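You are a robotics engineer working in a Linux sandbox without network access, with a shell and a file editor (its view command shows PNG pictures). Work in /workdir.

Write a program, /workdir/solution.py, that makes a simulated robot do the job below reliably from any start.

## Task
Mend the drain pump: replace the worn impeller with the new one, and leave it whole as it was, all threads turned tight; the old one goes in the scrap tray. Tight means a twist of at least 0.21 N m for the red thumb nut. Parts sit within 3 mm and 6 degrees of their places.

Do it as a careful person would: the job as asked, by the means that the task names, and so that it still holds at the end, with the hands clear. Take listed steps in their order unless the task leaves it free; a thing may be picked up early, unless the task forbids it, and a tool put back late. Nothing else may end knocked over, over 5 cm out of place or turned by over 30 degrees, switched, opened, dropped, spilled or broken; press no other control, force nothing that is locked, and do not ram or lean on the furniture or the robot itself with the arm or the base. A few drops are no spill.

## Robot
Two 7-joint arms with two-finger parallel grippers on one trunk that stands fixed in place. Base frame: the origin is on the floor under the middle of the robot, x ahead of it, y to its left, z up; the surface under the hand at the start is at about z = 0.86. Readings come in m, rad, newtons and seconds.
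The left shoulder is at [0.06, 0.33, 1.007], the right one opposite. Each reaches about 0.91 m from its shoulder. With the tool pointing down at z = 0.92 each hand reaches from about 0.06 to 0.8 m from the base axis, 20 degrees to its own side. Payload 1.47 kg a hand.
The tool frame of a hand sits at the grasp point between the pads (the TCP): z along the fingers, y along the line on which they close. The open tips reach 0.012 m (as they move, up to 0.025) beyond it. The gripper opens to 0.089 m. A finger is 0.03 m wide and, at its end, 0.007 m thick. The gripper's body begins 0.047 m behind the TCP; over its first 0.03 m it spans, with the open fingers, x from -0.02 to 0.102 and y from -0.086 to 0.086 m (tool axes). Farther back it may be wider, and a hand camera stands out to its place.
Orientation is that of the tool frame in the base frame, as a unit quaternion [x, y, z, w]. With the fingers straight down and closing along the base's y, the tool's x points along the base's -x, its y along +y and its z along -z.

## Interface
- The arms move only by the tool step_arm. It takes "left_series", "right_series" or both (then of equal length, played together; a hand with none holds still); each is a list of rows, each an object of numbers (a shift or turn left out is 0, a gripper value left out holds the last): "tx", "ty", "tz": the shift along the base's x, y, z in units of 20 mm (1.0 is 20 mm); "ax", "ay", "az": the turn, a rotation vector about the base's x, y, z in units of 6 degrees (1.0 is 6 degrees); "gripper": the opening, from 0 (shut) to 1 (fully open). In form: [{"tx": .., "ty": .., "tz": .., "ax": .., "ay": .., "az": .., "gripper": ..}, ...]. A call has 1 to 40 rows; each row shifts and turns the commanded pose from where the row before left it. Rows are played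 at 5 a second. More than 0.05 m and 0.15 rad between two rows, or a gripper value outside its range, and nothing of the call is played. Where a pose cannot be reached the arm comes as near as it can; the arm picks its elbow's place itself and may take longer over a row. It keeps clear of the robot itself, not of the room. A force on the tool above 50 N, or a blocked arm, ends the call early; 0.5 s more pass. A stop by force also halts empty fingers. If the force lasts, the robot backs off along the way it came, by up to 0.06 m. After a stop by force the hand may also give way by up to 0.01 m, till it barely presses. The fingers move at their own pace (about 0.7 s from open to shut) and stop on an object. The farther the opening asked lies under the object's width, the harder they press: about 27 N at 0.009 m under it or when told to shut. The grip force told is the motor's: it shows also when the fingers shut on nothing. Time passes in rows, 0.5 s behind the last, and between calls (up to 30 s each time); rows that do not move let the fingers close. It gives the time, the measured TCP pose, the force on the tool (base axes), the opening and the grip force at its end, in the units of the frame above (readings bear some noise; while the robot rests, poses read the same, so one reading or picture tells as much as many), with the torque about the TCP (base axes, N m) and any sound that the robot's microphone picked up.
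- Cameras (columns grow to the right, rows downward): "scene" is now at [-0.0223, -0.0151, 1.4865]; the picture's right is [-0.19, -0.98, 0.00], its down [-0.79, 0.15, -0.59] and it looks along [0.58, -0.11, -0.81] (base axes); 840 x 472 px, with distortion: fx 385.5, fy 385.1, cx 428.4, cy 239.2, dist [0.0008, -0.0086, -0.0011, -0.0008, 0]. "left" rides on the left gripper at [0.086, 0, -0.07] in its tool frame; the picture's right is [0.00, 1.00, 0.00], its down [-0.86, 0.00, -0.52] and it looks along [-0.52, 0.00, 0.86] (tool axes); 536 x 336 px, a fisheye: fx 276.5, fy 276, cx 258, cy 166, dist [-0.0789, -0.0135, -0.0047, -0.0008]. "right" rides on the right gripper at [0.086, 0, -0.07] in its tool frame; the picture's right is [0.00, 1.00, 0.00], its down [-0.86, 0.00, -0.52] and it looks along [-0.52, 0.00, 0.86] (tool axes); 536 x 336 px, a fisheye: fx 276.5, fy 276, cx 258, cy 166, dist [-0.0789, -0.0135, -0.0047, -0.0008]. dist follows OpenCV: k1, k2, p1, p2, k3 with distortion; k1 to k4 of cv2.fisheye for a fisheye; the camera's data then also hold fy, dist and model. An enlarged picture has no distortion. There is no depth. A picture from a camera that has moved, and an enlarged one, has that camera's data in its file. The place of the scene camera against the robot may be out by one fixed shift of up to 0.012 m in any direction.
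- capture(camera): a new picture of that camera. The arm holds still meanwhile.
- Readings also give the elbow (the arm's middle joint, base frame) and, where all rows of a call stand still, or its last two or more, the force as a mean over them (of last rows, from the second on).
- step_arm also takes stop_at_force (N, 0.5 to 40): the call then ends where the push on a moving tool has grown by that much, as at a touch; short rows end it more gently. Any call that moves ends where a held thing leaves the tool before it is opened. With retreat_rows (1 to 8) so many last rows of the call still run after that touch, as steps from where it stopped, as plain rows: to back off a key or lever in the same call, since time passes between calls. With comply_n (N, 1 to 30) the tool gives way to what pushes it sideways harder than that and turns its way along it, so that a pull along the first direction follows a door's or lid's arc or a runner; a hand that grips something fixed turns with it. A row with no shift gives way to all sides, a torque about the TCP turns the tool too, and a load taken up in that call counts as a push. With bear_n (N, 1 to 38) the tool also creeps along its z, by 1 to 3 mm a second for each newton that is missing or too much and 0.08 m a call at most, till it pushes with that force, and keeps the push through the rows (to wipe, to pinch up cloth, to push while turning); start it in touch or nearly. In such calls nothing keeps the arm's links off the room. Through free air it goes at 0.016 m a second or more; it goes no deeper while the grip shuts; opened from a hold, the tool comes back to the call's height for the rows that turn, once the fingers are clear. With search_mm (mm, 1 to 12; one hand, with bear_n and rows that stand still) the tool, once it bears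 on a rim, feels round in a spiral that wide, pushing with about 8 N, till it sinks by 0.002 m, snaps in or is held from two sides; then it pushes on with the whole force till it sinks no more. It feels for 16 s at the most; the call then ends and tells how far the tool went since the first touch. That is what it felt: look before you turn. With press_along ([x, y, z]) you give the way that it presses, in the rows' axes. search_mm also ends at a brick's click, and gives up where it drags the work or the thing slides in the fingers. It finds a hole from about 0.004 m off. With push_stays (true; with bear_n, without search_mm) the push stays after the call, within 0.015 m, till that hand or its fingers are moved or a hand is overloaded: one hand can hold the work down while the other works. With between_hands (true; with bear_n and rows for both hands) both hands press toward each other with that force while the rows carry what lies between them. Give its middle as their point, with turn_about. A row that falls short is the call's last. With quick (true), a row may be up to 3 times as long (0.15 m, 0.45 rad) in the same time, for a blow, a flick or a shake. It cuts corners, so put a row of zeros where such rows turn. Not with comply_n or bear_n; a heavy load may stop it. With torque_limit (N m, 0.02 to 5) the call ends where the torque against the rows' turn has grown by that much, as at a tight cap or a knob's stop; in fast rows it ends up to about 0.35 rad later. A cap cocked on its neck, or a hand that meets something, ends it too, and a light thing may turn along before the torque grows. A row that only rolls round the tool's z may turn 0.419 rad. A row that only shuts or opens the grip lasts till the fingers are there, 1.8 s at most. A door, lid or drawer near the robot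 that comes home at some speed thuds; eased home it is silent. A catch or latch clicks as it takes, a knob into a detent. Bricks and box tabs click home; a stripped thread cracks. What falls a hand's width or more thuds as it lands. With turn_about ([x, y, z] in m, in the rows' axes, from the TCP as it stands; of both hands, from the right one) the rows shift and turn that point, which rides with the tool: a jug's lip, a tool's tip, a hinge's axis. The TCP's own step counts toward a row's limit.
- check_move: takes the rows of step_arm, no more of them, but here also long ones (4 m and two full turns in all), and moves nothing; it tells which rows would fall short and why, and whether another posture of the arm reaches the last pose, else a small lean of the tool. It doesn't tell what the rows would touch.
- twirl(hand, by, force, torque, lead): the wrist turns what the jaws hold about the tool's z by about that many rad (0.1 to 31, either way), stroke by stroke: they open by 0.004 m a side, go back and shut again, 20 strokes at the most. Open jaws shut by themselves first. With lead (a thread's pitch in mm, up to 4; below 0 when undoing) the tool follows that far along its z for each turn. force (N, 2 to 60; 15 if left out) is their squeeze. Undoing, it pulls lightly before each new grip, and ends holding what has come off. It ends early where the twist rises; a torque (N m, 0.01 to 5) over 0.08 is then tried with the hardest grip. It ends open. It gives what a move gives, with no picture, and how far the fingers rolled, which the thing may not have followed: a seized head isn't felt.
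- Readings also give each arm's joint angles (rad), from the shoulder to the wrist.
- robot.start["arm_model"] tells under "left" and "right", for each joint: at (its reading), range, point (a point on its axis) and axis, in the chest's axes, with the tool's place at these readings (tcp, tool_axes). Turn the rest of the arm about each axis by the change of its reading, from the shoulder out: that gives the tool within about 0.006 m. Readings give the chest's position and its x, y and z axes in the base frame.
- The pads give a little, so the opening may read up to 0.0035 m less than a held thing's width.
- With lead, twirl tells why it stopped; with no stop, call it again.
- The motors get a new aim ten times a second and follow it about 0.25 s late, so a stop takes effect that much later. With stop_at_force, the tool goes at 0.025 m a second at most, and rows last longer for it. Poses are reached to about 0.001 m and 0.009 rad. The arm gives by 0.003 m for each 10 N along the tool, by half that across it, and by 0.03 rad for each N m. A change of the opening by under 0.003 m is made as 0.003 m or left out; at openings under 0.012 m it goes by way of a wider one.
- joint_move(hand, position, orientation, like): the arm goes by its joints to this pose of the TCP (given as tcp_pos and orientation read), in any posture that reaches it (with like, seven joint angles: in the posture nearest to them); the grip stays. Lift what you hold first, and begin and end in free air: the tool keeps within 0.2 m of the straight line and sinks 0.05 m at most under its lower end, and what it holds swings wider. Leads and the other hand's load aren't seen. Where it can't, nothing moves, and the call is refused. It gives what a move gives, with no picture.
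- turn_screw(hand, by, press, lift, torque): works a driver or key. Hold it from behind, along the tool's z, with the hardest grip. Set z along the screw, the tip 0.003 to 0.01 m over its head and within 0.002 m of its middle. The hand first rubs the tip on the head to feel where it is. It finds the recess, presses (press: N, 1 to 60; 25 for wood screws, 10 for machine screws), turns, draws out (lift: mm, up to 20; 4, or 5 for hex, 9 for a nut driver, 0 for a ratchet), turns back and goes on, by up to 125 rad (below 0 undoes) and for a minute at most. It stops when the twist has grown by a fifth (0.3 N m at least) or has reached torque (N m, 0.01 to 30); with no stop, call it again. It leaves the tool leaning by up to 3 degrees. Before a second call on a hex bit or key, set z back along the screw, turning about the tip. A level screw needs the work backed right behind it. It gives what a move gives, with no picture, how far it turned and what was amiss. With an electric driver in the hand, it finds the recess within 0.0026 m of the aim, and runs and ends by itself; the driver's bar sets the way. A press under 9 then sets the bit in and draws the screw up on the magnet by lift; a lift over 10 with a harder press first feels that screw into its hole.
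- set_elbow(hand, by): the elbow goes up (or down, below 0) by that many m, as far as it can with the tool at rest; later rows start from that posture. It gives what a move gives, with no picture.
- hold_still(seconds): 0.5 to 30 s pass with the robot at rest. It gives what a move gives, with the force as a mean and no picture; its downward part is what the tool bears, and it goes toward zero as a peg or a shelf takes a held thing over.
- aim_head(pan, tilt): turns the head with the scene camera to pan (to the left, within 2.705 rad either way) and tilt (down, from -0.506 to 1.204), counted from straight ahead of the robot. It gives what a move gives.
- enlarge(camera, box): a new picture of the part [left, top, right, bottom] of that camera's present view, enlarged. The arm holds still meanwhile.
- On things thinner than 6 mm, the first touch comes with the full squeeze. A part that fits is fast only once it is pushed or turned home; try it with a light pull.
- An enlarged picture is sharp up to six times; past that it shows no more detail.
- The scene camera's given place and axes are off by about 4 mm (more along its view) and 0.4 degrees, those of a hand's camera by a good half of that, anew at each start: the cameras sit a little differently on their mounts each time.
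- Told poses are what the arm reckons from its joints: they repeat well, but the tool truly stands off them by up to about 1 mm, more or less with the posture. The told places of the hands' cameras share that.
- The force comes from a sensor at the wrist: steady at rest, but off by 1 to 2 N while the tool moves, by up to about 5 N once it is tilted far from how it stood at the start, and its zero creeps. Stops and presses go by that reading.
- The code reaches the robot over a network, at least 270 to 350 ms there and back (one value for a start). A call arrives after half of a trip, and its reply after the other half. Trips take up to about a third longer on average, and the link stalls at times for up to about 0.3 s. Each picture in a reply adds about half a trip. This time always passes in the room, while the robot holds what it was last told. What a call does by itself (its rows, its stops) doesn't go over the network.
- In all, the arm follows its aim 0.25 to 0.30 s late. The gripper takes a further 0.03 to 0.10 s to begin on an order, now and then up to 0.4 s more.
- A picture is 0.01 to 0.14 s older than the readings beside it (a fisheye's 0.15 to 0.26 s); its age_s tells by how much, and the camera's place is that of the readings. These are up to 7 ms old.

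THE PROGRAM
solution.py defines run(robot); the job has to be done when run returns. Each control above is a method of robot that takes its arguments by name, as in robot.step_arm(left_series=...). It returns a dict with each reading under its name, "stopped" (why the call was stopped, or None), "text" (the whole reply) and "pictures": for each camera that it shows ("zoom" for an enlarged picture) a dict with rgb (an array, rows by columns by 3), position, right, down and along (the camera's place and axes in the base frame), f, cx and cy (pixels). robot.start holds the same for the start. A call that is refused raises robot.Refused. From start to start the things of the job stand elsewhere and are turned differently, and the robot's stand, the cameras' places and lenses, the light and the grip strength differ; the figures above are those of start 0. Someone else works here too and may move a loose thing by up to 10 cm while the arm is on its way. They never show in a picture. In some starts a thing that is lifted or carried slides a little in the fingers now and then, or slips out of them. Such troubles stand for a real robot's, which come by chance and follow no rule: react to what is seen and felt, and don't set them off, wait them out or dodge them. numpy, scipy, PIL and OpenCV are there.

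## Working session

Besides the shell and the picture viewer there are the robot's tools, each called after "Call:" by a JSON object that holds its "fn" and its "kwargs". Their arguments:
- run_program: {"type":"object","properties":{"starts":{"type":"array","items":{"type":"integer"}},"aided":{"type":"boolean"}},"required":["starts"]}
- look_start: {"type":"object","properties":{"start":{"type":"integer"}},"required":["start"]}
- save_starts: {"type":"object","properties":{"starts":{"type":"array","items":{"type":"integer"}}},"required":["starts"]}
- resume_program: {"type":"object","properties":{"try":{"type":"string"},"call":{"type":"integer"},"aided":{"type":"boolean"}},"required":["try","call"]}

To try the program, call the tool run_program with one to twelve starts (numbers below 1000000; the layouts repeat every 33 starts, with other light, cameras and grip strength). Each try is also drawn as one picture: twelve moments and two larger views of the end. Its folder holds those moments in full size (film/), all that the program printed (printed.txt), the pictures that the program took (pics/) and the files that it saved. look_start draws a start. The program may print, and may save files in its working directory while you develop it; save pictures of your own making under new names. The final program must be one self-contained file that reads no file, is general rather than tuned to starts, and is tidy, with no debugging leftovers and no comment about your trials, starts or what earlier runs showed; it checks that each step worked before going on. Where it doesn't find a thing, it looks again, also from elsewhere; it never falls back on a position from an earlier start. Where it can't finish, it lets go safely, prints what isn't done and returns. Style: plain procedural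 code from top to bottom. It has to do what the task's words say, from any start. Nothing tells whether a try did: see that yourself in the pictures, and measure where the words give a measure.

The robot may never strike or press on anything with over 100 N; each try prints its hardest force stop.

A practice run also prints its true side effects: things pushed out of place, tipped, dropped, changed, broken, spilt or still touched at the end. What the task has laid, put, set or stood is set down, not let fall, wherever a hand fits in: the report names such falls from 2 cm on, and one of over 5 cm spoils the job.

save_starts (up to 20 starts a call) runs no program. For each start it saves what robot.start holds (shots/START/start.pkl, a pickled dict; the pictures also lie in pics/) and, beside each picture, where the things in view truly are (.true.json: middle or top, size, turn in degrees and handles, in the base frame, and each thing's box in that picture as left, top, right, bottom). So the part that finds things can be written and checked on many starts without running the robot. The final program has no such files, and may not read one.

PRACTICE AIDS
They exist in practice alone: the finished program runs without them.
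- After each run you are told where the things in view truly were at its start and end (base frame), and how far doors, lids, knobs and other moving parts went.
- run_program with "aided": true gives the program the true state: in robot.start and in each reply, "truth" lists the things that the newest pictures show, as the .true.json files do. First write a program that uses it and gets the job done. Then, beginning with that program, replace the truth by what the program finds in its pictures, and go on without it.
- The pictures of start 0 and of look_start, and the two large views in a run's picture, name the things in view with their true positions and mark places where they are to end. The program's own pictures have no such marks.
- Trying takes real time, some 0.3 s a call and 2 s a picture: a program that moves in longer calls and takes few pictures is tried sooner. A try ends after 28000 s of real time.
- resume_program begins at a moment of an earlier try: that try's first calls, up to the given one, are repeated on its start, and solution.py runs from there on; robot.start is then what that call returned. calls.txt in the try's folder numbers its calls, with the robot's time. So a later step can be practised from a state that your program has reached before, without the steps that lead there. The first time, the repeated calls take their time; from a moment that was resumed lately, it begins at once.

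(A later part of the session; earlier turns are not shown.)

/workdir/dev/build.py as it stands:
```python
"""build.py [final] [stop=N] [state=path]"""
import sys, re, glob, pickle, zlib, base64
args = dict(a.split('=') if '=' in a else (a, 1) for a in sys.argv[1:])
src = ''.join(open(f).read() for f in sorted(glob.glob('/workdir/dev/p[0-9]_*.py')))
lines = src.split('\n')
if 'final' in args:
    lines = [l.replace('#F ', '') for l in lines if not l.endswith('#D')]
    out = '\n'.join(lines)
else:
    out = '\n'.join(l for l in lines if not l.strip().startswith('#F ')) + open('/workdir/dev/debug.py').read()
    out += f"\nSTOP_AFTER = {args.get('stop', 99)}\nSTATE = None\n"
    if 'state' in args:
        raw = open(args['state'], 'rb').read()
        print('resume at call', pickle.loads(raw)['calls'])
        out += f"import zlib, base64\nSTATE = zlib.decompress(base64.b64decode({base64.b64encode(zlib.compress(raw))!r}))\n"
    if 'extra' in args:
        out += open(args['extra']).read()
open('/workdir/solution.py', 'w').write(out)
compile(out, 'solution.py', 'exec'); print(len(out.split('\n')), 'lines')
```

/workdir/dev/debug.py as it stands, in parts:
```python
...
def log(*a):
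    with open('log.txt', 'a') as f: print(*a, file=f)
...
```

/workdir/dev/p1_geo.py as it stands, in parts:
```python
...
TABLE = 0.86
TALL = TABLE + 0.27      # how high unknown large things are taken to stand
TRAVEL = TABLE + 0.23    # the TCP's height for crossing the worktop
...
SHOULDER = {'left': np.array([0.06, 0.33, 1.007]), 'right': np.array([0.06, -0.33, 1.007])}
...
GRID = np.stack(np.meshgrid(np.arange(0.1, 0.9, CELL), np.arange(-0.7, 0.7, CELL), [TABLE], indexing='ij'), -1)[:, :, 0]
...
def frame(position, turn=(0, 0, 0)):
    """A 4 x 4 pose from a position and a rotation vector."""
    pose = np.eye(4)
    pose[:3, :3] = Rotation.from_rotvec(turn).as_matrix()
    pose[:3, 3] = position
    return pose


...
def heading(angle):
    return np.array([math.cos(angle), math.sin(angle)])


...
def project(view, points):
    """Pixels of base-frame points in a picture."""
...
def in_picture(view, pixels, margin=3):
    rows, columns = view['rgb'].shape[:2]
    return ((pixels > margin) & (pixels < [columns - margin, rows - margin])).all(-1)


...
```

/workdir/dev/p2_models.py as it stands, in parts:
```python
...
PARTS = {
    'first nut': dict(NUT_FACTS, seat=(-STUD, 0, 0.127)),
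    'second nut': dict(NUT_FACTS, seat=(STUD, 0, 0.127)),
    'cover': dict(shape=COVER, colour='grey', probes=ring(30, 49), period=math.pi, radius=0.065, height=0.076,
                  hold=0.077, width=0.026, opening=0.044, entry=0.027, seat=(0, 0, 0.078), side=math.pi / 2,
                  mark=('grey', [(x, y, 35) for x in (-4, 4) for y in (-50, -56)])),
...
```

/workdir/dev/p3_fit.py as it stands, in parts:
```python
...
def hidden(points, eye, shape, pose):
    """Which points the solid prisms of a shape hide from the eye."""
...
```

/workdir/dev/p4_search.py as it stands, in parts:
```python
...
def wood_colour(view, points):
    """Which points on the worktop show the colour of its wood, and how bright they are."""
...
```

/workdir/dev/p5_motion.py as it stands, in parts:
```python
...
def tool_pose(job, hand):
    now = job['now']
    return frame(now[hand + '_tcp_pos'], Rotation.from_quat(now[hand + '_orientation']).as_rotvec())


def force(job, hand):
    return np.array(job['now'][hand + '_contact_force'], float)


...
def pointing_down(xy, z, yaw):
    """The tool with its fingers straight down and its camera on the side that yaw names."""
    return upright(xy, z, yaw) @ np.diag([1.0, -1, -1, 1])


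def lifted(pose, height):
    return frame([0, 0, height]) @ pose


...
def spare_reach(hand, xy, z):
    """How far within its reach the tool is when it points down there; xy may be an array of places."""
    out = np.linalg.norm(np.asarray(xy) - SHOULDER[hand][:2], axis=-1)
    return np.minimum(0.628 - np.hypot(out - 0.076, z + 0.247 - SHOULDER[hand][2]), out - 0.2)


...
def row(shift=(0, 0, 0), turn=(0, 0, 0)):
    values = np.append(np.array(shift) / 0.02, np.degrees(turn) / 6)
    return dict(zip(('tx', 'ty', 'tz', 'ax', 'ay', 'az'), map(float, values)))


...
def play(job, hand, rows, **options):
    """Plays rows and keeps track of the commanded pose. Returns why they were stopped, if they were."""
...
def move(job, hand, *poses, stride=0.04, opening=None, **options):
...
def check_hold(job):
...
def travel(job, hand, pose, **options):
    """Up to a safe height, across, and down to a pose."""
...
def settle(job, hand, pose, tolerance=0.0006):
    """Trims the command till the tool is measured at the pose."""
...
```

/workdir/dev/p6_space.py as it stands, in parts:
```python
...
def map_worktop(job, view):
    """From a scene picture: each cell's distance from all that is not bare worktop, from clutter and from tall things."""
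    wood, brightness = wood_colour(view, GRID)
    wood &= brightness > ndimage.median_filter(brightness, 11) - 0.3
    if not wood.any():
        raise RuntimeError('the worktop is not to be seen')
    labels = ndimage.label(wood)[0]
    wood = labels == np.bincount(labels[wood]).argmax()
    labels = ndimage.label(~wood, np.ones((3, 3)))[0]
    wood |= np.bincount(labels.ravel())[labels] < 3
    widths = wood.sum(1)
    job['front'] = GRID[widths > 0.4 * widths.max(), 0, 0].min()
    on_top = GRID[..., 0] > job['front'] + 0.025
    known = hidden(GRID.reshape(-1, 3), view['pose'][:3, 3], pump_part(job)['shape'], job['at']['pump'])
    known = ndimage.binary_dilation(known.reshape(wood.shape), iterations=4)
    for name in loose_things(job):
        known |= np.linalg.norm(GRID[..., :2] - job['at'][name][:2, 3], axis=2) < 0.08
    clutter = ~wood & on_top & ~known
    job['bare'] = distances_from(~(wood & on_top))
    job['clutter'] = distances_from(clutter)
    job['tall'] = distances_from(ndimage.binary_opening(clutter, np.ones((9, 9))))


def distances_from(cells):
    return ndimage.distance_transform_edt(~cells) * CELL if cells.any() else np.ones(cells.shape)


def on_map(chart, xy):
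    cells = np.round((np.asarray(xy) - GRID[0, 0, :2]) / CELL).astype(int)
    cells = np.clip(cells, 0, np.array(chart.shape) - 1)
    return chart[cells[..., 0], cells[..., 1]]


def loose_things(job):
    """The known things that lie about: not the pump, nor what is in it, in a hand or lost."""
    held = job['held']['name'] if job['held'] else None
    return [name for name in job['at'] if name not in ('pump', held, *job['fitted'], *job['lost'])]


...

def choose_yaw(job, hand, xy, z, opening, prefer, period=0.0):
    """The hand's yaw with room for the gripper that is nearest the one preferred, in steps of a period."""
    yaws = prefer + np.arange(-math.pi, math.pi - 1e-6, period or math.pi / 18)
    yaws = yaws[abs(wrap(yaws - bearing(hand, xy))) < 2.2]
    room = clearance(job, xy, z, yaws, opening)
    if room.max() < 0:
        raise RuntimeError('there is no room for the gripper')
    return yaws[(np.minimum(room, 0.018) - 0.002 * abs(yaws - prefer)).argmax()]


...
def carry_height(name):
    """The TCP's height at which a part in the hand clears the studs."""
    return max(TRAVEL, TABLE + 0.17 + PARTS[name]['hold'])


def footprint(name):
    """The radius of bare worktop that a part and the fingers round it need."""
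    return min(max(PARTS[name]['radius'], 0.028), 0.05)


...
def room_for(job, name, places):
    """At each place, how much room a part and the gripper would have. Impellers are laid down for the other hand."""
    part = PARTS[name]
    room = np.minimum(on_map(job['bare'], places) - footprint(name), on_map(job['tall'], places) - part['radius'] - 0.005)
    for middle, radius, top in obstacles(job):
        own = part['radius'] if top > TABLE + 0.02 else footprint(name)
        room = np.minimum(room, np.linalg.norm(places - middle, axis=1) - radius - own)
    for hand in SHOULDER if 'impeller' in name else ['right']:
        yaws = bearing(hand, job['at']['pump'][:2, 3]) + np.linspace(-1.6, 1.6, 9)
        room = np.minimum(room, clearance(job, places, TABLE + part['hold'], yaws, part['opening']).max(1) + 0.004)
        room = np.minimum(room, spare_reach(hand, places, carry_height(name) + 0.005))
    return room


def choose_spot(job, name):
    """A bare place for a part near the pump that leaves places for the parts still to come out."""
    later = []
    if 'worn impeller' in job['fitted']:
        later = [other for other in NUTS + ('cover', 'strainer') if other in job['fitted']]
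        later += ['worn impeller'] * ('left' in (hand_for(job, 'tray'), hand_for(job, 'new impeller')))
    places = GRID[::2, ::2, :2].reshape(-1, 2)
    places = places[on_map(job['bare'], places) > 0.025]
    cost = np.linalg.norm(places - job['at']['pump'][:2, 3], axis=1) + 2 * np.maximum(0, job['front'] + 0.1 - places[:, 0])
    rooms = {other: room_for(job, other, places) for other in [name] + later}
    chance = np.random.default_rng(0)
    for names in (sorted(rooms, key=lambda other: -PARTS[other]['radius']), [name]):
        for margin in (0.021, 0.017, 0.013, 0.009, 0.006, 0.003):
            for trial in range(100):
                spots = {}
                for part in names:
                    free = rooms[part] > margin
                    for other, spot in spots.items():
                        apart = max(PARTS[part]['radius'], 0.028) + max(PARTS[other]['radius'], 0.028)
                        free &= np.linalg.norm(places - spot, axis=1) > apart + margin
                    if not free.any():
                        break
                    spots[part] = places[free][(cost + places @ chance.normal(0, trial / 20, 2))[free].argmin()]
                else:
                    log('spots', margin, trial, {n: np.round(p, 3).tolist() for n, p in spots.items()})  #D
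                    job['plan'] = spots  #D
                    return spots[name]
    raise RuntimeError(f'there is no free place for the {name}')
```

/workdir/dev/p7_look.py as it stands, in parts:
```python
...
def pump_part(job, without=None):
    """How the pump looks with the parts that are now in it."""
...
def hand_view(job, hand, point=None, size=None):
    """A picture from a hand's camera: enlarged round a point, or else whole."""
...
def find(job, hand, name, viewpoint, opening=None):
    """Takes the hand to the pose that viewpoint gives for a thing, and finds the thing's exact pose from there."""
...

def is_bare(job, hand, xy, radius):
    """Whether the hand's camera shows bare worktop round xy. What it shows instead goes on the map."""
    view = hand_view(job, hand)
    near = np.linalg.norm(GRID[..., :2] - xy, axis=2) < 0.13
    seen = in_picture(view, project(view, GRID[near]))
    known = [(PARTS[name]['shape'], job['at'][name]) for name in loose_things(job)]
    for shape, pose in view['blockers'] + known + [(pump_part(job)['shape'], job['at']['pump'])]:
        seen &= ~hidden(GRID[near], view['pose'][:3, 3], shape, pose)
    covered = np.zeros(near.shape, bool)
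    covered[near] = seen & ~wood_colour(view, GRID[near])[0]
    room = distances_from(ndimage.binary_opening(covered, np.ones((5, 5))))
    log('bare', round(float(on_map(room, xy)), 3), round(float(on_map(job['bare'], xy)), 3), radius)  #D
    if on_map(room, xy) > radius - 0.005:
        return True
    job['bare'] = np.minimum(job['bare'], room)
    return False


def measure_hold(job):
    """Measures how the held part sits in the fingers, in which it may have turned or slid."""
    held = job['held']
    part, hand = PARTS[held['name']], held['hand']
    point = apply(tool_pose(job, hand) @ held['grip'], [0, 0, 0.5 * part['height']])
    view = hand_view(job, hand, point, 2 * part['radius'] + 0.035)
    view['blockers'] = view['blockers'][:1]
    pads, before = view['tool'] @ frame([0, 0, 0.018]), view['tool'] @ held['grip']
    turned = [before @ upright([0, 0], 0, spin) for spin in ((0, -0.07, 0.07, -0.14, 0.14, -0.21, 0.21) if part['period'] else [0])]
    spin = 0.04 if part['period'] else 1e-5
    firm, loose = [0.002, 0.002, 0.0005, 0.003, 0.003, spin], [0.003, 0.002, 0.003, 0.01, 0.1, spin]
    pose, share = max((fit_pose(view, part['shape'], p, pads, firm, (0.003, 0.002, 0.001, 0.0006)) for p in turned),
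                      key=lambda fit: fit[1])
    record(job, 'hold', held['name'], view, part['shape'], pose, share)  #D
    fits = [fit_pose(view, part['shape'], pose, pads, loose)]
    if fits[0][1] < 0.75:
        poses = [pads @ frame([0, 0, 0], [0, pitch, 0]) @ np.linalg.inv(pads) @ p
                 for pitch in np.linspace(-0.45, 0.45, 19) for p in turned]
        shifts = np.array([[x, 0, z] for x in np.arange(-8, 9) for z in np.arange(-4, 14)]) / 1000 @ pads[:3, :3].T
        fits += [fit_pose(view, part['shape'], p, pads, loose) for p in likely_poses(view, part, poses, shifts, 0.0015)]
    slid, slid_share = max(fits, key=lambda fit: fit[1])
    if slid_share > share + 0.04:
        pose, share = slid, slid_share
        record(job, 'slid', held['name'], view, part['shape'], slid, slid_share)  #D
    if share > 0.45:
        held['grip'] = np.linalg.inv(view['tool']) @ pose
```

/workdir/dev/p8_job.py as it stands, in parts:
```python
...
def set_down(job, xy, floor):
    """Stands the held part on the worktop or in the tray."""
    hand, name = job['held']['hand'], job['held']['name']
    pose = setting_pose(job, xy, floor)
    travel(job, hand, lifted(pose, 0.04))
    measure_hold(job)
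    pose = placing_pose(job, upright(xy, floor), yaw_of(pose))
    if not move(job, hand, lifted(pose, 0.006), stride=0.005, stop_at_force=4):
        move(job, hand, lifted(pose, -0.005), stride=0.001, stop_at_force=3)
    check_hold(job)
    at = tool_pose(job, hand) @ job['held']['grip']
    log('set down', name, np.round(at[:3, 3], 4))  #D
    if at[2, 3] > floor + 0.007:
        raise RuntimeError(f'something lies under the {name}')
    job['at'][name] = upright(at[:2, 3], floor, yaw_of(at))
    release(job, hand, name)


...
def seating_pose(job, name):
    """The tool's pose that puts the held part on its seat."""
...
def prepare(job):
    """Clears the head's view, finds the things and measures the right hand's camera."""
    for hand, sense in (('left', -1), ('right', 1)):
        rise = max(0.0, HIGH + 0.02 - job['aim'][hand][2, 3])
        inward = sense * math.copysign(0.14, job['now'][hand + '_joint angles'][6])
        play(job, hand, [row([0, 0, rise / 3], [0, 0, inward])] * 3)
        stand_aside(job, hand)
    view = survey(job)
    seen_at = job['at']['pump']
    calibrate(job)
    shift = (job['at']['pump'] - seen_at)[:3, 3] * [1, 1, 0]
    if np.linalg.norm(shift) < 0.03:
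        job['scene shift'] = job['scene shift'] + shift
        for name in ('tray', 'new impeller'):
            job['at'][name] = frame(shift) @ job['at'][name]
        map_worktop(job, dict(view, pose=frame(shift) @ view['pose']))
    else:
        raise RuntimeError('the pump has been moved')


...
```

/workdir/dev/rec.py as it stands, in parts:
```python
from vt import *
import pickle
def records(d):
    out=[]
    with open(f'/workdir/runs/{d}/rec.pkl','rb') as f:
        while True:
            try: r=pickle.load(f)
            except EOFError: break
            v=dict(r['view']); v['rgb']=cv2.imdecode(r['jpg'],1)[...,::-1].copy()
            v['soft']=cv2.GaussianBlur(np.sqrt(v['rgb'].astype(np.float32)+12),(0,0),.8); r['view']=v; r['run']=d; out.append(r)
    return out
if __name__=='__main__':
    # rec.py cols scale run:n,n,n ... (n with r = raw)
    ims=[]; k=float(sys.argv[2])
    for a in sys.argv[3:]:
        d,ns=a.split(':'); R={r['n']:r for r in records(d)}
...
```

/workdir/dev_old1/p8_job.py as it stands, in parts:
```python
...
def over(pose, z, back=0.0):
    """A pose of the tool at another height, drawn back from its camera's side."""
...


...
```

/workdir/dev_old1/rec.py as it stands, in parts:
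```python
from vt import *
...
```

```bash
cd /workdir && python - <<'E'
import re
p='dev/p6_space.py'; s=open(p).read()
old=s[s.index("    if not wood.any():"):s.index("    known = hidden(")]
new='''    pump = job['at']['pump'][:2, 3]
    shares = wood[:, abs(GRID[0, :, 1] - pump[1] - 0.1) < 0.4].mean(1)
    job['front'] = GRID[(shares < 0.08) & (GRID[:, 0, 0] < pump[0]), 0, 0].max(initial=GRID[0, 0, 0])
    wood &= GRID[..., 0] > job['front']
    if not wood.any():
        raise RuntimeError('the worktop is not to be seen')
    labels = ndimage.label(wood)[0]
    wood = labels == np.bincount(labels[wood]).argmax()
    labels = ndimage.label(~wood, np.ones((3, 3)))[0]
    wood |= np.bincount(labels.ravel())[labels] < 3
    on_top = GRID[..., 0] > job['front'] + 0.028
'''
s=s.replace(old,new)
s=s.replace('''def choose_yaw(''','''def arm_room(job, hand, xy, z):
    """For each place, how far the wrist and the forearm, which rises toward the shoulder, keep from tall things."""
    back = SHOULDER[hand][:2] - xy
    back /= np.linalg.norm(back, axis=-1, keepdims=True)
    room = np.ones(np.shape(xy)[:-1])
    for distance in np.arange(0, 0.3, 0.03):
        if z + 0.19 + 0.3 * max(0, distance - 0.09) < TALL:
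            room = np.minimum(room, on_map(job['tall'], xy + distance * back) - 0.06 - 0.1 * distance)
    return room


def choose_yaw(''')
s=s.replace('''        room = np.minimum(room, spare_reach(hand, places, carry_height(name) + 0.005))
''','''        room = np.minimum(room, spare_reach(hand, places, carry_height(name) + 0.005))
        room = np.minimum(room, arm_room(job, hand, places, TABLE + part['hold']))
    for share in (0.25, 0.5, 0.75):
        on_the_way = places + share * (job['at']['pump'][:2, 3] - places)
        room = np.minimum(room, on_map(job['tall'], on_the_way) - max(part['radius'], 0.04))
''')
s=s.replace('''    places = places[on_map(job['bare'], places) > 0.025]
''','''    places = places[(on_map(job['bare'], places) > 0.025) & (np.linalg.norm(places - job['at']['pump'][:2, 3], axis=1) < 0.36)]
''')
open(p,'w').write(s)
E
python dev/plan.py 026_start52 026_start48 026_start46 026_start49 026_start65 026_start45 026_start1 026_start50 026_start57 026_start56 026_start35 | sed 's/np.float64//g; s/    spots//g'
```

```text
026_start52 0.009 7 0.009 3 0.009 0 0.013 0 0.013 0 1.7s [(4.6), (3.5)]
026_start48 0.013 4 0.017 92 0.017 0 0.017 19 0.017 0 2.4s [(4.6), (4.6)]
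026_start46 0.006 44 0.006 30 0.006 4 0.006 0 0.006 0 1.7s [(4.6), (3.7)]
026_start49 0.006 7 0.006 0 0.006 0 0.013 0 0.017 0 1.4s [(4.6), (3.6)]
026_start65 0.017 0 0.021 17 0.021 0 0.021 0 0.021 0 2.0s [(4.6), (4.6)]
026_start45 0.021 11 0.021 8 0.021 3 0.021 4 0.021 0 2.2s [(4.6), (4.6)]
026_start1 0.021 0 0.013 0there is no free place for the cover
 0.003 0 0.003 0 1.0s [(4.6), (3.7)]
026_start50 0.021 14 0.021 5 0.021 6 0.021 0 0.021 0 2.3s [(4.6), (4.6)]
026_start57 0.006 10 0.006 4 0.009 6 0.009 0 0.009 0 1.4s [(4.6), (1.7)]
026_start56 0.017 7 0.017 0 0.017 0 0.021 0 0.6s [(4.6), (4.6)]
026_start35 0.017 2 0.021 19 0.021 13 0.021 6 0.021 0 1.9s [(4.6), (4.6)]
```

View /workdir/tmp/a.png

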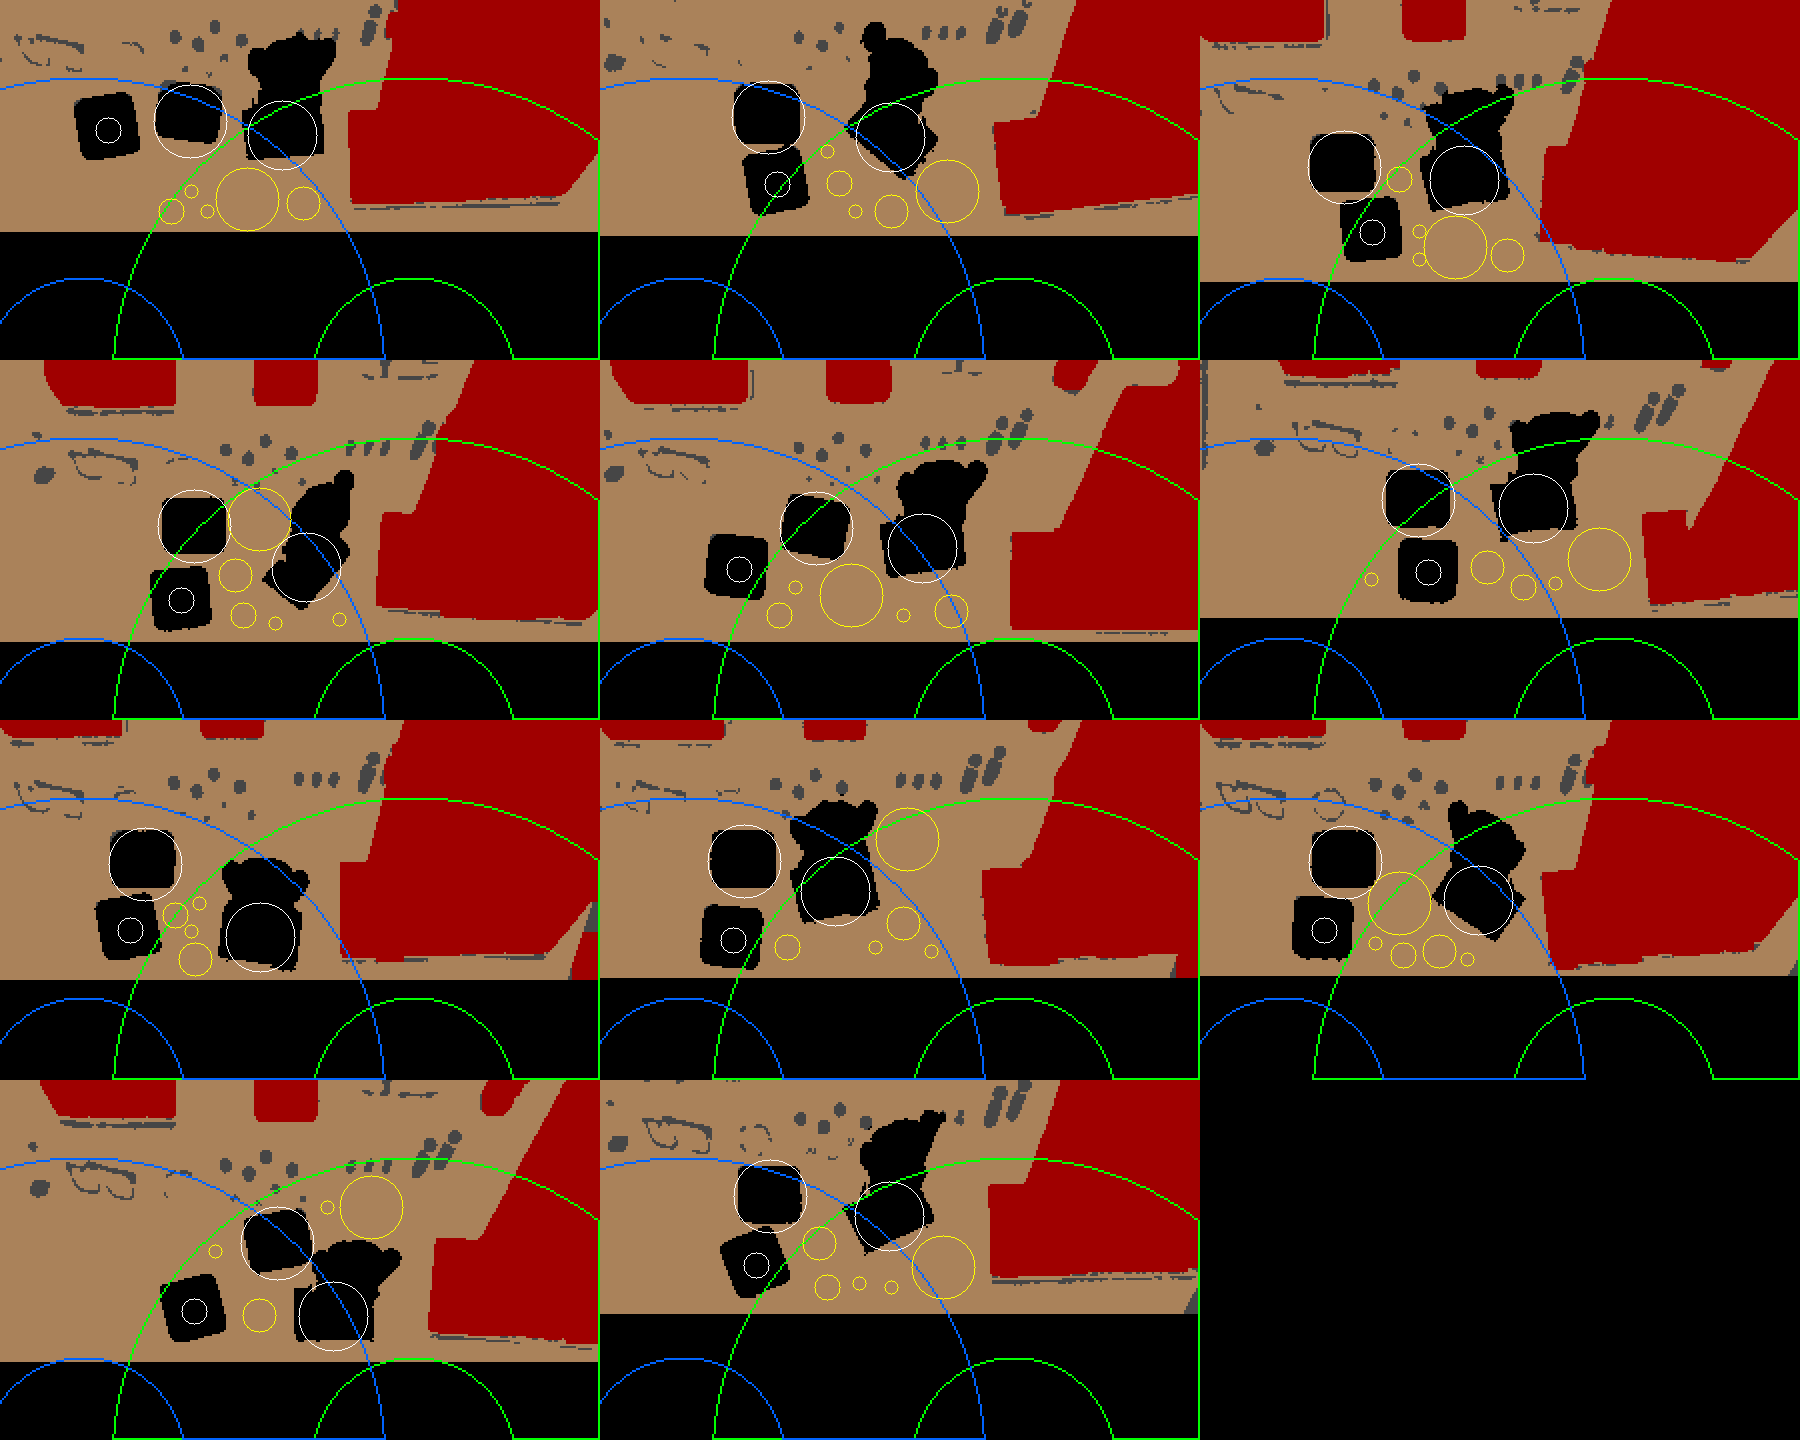

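```bash
cd /workdir && python - <<'E'
p='dev/p6_space.py'; s=open(p).read()
s=s.replace('''                        apart = max(PARTS[part]['radius'], 0.028) + max(PARTS[other]['radius'], 0.028)
''','''                        first, second = sorted((part, other), key=list(rooms).index)
                        apart = PARTS[first]['radius'] + max(PARTS[second]['radius'], 0.028)
''')
s=s.replace("own = part['radius'] if top > TABLE + 0.02 else footprint(name)","own = max(footprint(name), part['radius'] * (top > TABLE + 0.013))")
open(p,'w').write(s)
E
python dev/plan.py 026_start52 026_start46 026_start49 026_start1 026_start34 026_start57 | sed 's/np.float64//g; s/    spots//g'
```

```text
026_start52 0.013 66 0.013 53 0.013 11 0.013 20 0.013 0 1.9s [(4.6), (3.5)]
026_start46 0.006 0 0.006 0 0.006 0 0.006 0 0.006 0 1.9s [(4.6), (3.7)]
026_start49 0.006 0 0.006 0 0.006 0 0.013 0 0.013 0 1.5s [(4.6), (3.6)]
026_start1 0.021 0 0.013 0there is no free place for the cover
 0.003 0 0.003 0 1.2s [(4.6), (3.7)]
026_start34 0.003 6 0.003 0 0.003 0 0.003 0 0.006 0 1.2s [(4.6), (3.8)]
026_start57 0.009 46 0.009 21 0.009 21 0.009 25 0.009 0 1.6s [(4.6), (1.7)]
```

View /workdir/tmp/a.png

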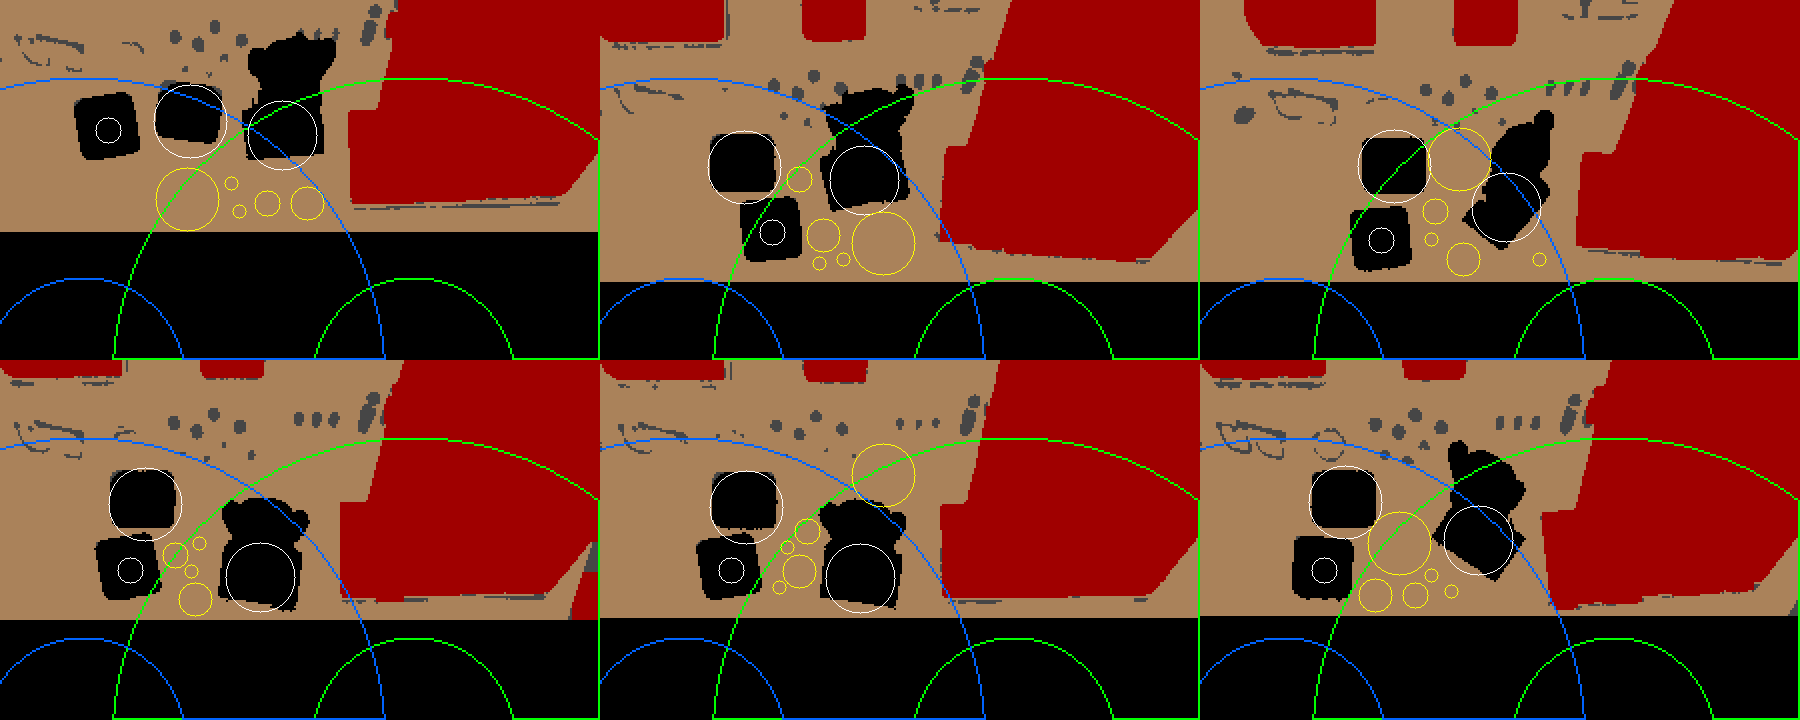

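```bash
cd /workdir && grep -n -B10 -A6 -m1 "TROUBLE" runs/026_start34/log.txt | cut -c1-220; cd dev && python rec.py 3 1 026_start34:18r,19r,22r
```

```text
110-  [95] t=281 r n=12 p=[373.8, -20.6, 1075.1] yaw=-7.1 e=[-0.2, -0.6, 0.1] F=[-0.1, -0.2, 0.2] T=[0.04, -0.03, 0.0] g=44.0  
111-  <16> glance pump share=0.88 at=[384.1, -21.6, 859.9] yaw=-97.5 tilt=0.1 err=[-0.7, -0.6, -0.1] dyaw=-0.5 truetilt=0
112-  <17> inspect cover share=0.85 at=[384.3, -21.7, 938.0] yaw=-97.5 tilt=0.2 err=[-0.0, -0.3, 0.0] dyaw=-0.5 truetilt=0
113-height cover 0.1
114-  [97] t=284 r n=2 p=[384.6, -21.9, 1075.0] yaw=2.4 e=[0.2, -0.3, -0.0] F=[-0.4, 0.0, 0.2] T=[-0.01, -0.06, 0.0] g=43.6  
115-  [98] t=285 r n=1 p=[384.9, -21.6, 1039.6] yaw=2.4 e=[0.5, 0.0, 0.6] F=[-0.4, 0.1, 0.5] T=[-0.03, -0.07, -0.01] g=44.0  
116-  [99] t=286 r n=5 p=[384.8, -21.9, 1014.0] yaw=2.4 e=[0.4, -0.3, -1.0] F=[-0.1, -0.2, 0.2] T=[0.02, -0.03, -0.01] g=43.6 {'stop_at_force': 6} 
117-  [100] t=288 r n=2 p=[384.7, -22.0, 1014.0] yaw=2.4 e=[0.1, -0.2, -0.4] F=[-0.1, -0.2, 0.5] T=[0.03, -0.02, 0.0] g=25.6  
118-  [101] t=291 r n=11 p=[384.4, -21.0, 1044.6] yaw=2.4 e=[-0.2, 0.8, -0.8] F=[-0.6, -0.2, -0.8] T=[0.02, -0.1, -0.01] g=25.6 {'stop_at_force': 7} 
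119-  [102] t=293 r n=5 p=[384.1, -22.1, 1106.4] yaw=2.4 e=[0.0, 0.0, 0.0] F=[-0.2, -0.4, 0.1] T=[0.05, -0.02, -0.01] g=14.8  stopped in row 5 (right hand): the held thing left the tool;
120:!!!!! TROUBLE take off the cover the cover slipped out of the fingers ['remove:1336', 'take_out:1108', 'draw_out:1121', 'go:566', 'check_hold:555']
121-  [103] t=294 r n=2 p=[384.2, -22.1, 1106.3] yaw=2.4 e=[0.1, 0.0, -0.1] F=[0.1, -0.2, 0.1] T=[0.02, 0.01, -0.01] g=39.6  
122-  [104] t=295 r n=1 p=[384.2, -22.1, 1106.4] yaw=2.4 e=[0.1, 0.0, 0.0] F=[0.0, -0.1, 0.1] T=[0.0, 0.0, -0.01] g=39.6 {'stop_at_force': 12} 
123-  [105] t=297 r n=2 p=[373.7, -20.4, 1074.7] yaw=-7.5 e=[-0.7, -0.0, -0.3] F=[-0.1, -0.3, 0.5] T=[0.03, -0.03, -0.01] g=43.6  
124-  <18> glance pump share=0.44 at=[383.7, -21.6, 859.9] yaw=-97.1 tilt=0.1 err=[-1.2, -0.5, -0.1] dyaw=-0.1 truetilt=0
125-  [107] t=300 r n=8 p=[363.0, -42.8, 1140.0] yaw=43.5 e=[0.5, -0.3, 0.0] F=[-0.3, 0.0, 0.1] T=[0.0, -0.05, -0.01] g=43.6  
126-  <19> scan pump share=0.38 at=[384.0, -21.2, 858.3] yaw=-97.5 tilt=0.2 err=[-0.8, -0.1, -1.7] dyaw=-0.5 truetilt=0
```

View /workdir/tmp/a.png

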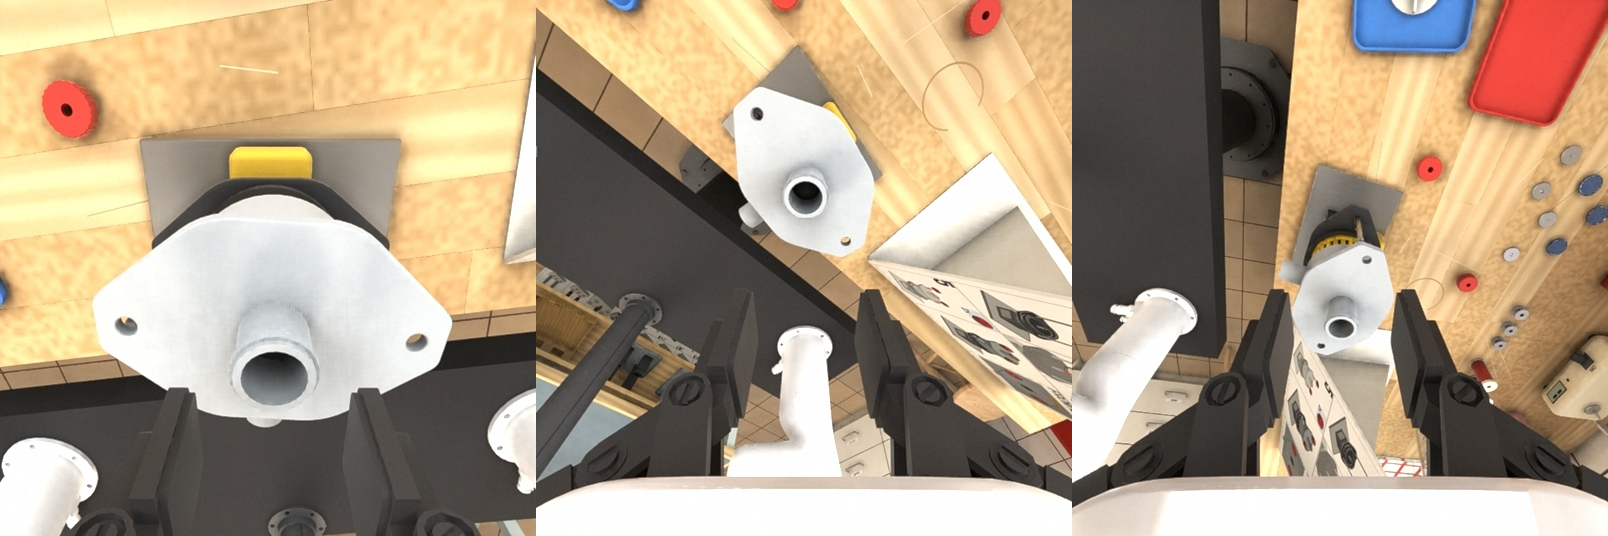

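```bash
cd /workdir && for f in runs/*/log.txt; do if grep -q "left the tool\|slipped" $f; then echo "## $f"; grep -n -m1 -B3 "left the tool\|slipped" $f | cut -c1-200; fi; done; grep -l "slip" runs/*/printed.txt; for f in runs/01[7-9]*/log.txt runs/02[016]*/log.txt; do echo -n "$(basename $(dirname $f)):$(grep -c '===== step' $f) "; done
```

```text
## runs/019_start1/log.txt
89-  [80] t=238 r n=2 p=[378.3, -73.3, 1024.5] yaw=171.3 e=[1.2, -0.9, 0.7] F=[2.5, -1.2, -0.8] T=[-0.04, -0.08, 0.01] g=27.5  
90-  [81] t=240 r n=2 p=[378.1, -73.3, 1024.9] yaw=171.3 e=[1.0, -0.9, -0.0] F=[2.8, -1.1, -1.6] T=[-0.05, -0.09, 0.02] g=27.5  
91-  [82] t=241 r n=2 p=[378.0, -73.1, 1025.2] yaw=171.3 e=[0.9, -0.7, 0.3] F=[2.8, -1.1, -1.3] T=[-0.06, -0.07, 0.02] g=27.5  
92:  [83] t=243 r n=9 p=[377.2, -73.0, 1040.8] yaw=171.1 e=[0.0, 0.0, 0.0] F=[-0.1, 0.1, -0.4] T=[-0.01, -0.03, 0.01] g=12.1 {'stop_at_force': 14} stopped in row 6 (right hand): the held thing left th
## runs/026_start34/log.txt
116-  [99] t=286 r n=5 p=[384.8, -21.9, 1014.0] yaw=2.4 e=[0.4, -0.3, -1.0] F=[-0.1, -0.2, 0.2] T=[0.02, -0.03, -0.01] g=43.6 {'stop_at_force': 6} 
117-  [100] t=288 r n=2 p=[384.7, -22.0, 1014.0] yaw=2.4 e=[0.1, -0.2, -0.4] F=[-0.1, -0.2, 0.5] T=[0.03, -0.02, 0.0] g=25.6  
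118-  [101] t=291 r n=11 p=[384.4, -21.0, 1044.6] yaw=2.4 e=[-0.2, 0.8, -0.8] F=[-0.6, -0.2, -0.8] T=[0.02, -0.1, -0.01] g=25.6 {'stop_at_force': 7} 
119:  [102] t=293 r n=5 p=[384.1, -22.1, 1106.4] yaw=2.4 e=[0.0, 0.0, 0.0] F=[-0.2, -0.4, 0.1] T=[0.05, -0.02, -0.01] g=14.8  stopped in row 5 (right hand): the held thing left the tool;
runs/019_start1/printed.txt
runs/026_start34/printed.txt
017_start0:0 017_start1:0 017_start19:0 017_start2:0 017_start23:0 017_start25:0 017_start26:0 017_start30:0 018_start1:2 018_start4:2 019_start0:6 019_start1:4 019_start19:6 019_start2:4 019_start23:6 019_start25:6 019_start30:6 019_start4:6 020_start1:0 021_start0:10 021_start25:12 021_start30:10 021_start4:10 026_start1:12 026_start34:4 026_start35:12 026_start45:7 026_start46:2 026_start48:2 026_start49:3 026_start50:12 026_start52:10 026_start56:12 026_start57:7 026_start65:2 
```

```bash
cd /workdir && python - <<'E'
p='dev/p6_space.py'; s=open(p).read()
old=s[s.index("    known = hidden("):s.index("def distances_from")]
new='''    known = hidden(GRID.reshape(-1, 3), view['pose'][:3, 3], pump_part(job)['shape'], job['at']['pump'])
    known = ndimage.binary_dilation(known.reshape(wood.shape), iterations=4)
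    job['behind the pump'] = known & on_top
    for name in loose_things(job):
        known |= cells_within(job['at'][name][:2, 3], 0.08)
    clutter = ~wood & on_top & ~known
    job['bare'] = distances_from(~(wood & on_top))
    job['clutter'] = distances_from(clutter)
    job['tall'] = distances_from(ndimage.binary_opening(clutter, np.ones((9, 9))))


def cells_within(xy, radius):
    return np.linalg.norm(GRID[..., :2] - xy, axis=2) < radius


'''
s=s.replace(old,new)
open(p,'w').write(s)

p='dev/p7_look.py'; s=open(p).read()
old=s[s.index("def is_bare"):s.index("def measure_hold")]
new='''def view_worktop(job, hand, cells):
    """Of some cells, those where the hand's camera shows wood, and those where it shows something unknown."""
    view = hand_view(job, hand)
    seen = in_picture(view, project(view, GRID[cells]))
    known = [(PARTS[name]['shape'], job['at'][name]) for name in loose_things(job)]
    for shape, pose in view['blockers'] + known + [(pump_part(job)['shape'], job['at']['pump'])]:
        seen &= ~hidden(GRID[cells], view['pose'][:3, 3], shape, pose)
    wood, covered = np.zeros((2,) + cells.shape, bool)
    wood[cells] = seen & wood_colour(view, GRID[cells])[0]
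    covered[cells] = seen & ~wood[cells]
    return wood, covered


def look_behind_pump(job):
    """Adds to the map the bare worktop that the pump hides from the head."""
    middle = job['at']['pump'][:2, 3]
    travel(job, 'right', pointing_down(middle, TRAVEL + 0.03, 1.2))
    wood = view_worktop(job, 'right', cells_within(middle, 0.25))[0]
    job['bare'] = distances_from((job['bare'] == 0) & ~(wood & job['behind the pump']))


def is_bare(job, hand, xy, radius):
    """Whether the hand's camera shows bare worktop round xy. What it shows instead goes on the map."""
    covered = view_worktop(job, hand, cells_within(xy, 0.13))[1]
    room = distances_from(ndimage.binary_opening(covered, np.ones((5, 5))))
    log('bare', round(float(on_map(room, xy)), 3), round(float(on_map(job['bare'], xy)), 3), radius)  #D
    if on_map(room, xy) > radius - 0.005:
        return True
    job['bare'] = np.minimum(job['bare'], room)
    return False


'''
s=s.replace(old,new)
open(p,'w').write(s)

p='dev/p8_job.py'; s=open(p).read()
s=s.replace('''    if np.linalg.norm(shift) < 0.03:
        job['scene shift'] = job['scene shift'] + shift
        for name in ('tray', 'new impeller'):
            job['at'][name] = frame(shift) @ job['at'][name]
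        map_worktop(job, dict(view, pose=frame(shift) @ view['pose']))
    else:
        raise RuntimeError('the pump has been moved')
''','''    if np.linalg.norm(shift) > 0.03:
        raise RuntimeError('the pump has been moved')
    job['scene shift'] = job['scene shift'] + shift
    for name in ('tray', 'new impeller'):
        job['at'][name] = frame(shift) @ job['at'][name]
    map_worktop(job, dict(view, pose=frame(shift) @ view['pose']))
    look_behind_pump(job)
''')
s=s.replace('''    if not move(job, hand, lifted(pose, 0.006), stride=0.005, stop_at_force=4):
        move(job, hand, lifted(pose, -0.005), stride=0.001, stop_at_force=3)
    check_hold(job)
    at = tool_pose(job, hand) @ job['held']['grip']
    log('set down', name, np.round(at[:3, 3], 4))  #D
    if at[2, 3] > floor + 0.007:
        raise RuntimeError(f'something lies under the {name}')
''','''    touched = (move(job, hand, lifted(pose, 0.006), stride=0.005, stop_at_force=4)
               or move(job, hand, lifted(pose, -0.008), stride=0.001, stop_at_force=3))
    check_hold(job)
    at = tool_pose(job, hand) @ job['held']['grip']
    log('set down', name, np.round(at[:3, 3], 4))  #D
    if not touched or at[2, 3] > floor + 0.007:
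        job['bare'] = np.minimum(job['bare'], distances_from(cells_within(xy, 0.01)))
        raise RuntimeError(f'the {name} does not come to stand there')
''')
open(p,'w').write(s)
E
cat > tmp/x2.py <<'E'

_lower = lower_into_pump
def lower_into_pump(job, name, rest):
    if name != 'new impeller': return _lower(job, name, rest)
    hand, part = 'right', PARTS[name]
    k = 0
    for off in (0, 0.001, 0.002):
      for method in ('plain', 'search', 'spiral', 'comply'):
       for rep in range(2):
        k += 1
        if k % 2 == 1:
            find(job, hand, 'pump', lambda: over(seating_pose(job, name), carry_height(name), back=0.03))
        measure_hold(job)
        pose = frame(np.append(off * heading(1.0 + rep * 3.14), 0)) @ seating_pose(job, name)
        above = lifted(pose, part['entry'] + 0.003)
        move(job, hand, lifted(pose, 0.04), above, stride=0.008, stop_at_force=5)
        settle(job, hand, above, 0.0004)
        H = lambda: round((tool_pose(job, hand)[2, 3] - pose[2, 3]) * 1000, 1)
        t0 = job['now']['time']; out = []
        if method == 'comply':
            move(job, hand, lifted(job['aim'][hand], -part['entry'] - 0.009), stride=0.002, stop_at_force=8, comply_n=1.5)
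        else:
            move(job, hand, lifted(job['aim'][hand], -part['entry'] - 0.009), stride=0.002, stop_at_force=8 if method == 'plain' else 4)
        out.append(H())
        if H() > 2.5 and method == 'search':
            play(job, hand, [row()] * 3, bear_n=10, search_mm=4); out.append(H()); log('TEXT', job['now']['text'][:260].replace('\n', ' '))
        if H() > 2.5 and method == 'spiral':
            path = [min(0.003, 0.00011 * i) * heading(i * math.pi / 5) for i in range(36)] + [np.zeros(2)]
            play(job, 'right', [row([*(b - a), 0]) for a, b in zip(path, path[1:])], bear_n=6); out.append(H())
        log('EXP', method, off, rep, out, 'dxy', np.round((tool_pose(job, hand) - pose)[:2, 3] * 1000 + off * 1000 * heading(1.0 + rep * 3.14), 1), 'F', force(job, hand), 'dt', round(job['now']['time'] - t0))
        check_hold(job)
        st = move(job, hand, lifted(job['aim'][hand], 0.03), stride=0.003, stop_at_force=12)
        if st: log('EXP stuck'); move(job, hand, lifted(job['aim'][hand], 0.03), stride=0.003)
        check_hold(job)
    return _lower(job, name, rest)
E
python dev/build.py stop=6 extra=tmp/x2.py
```

```text
1578 lines
```

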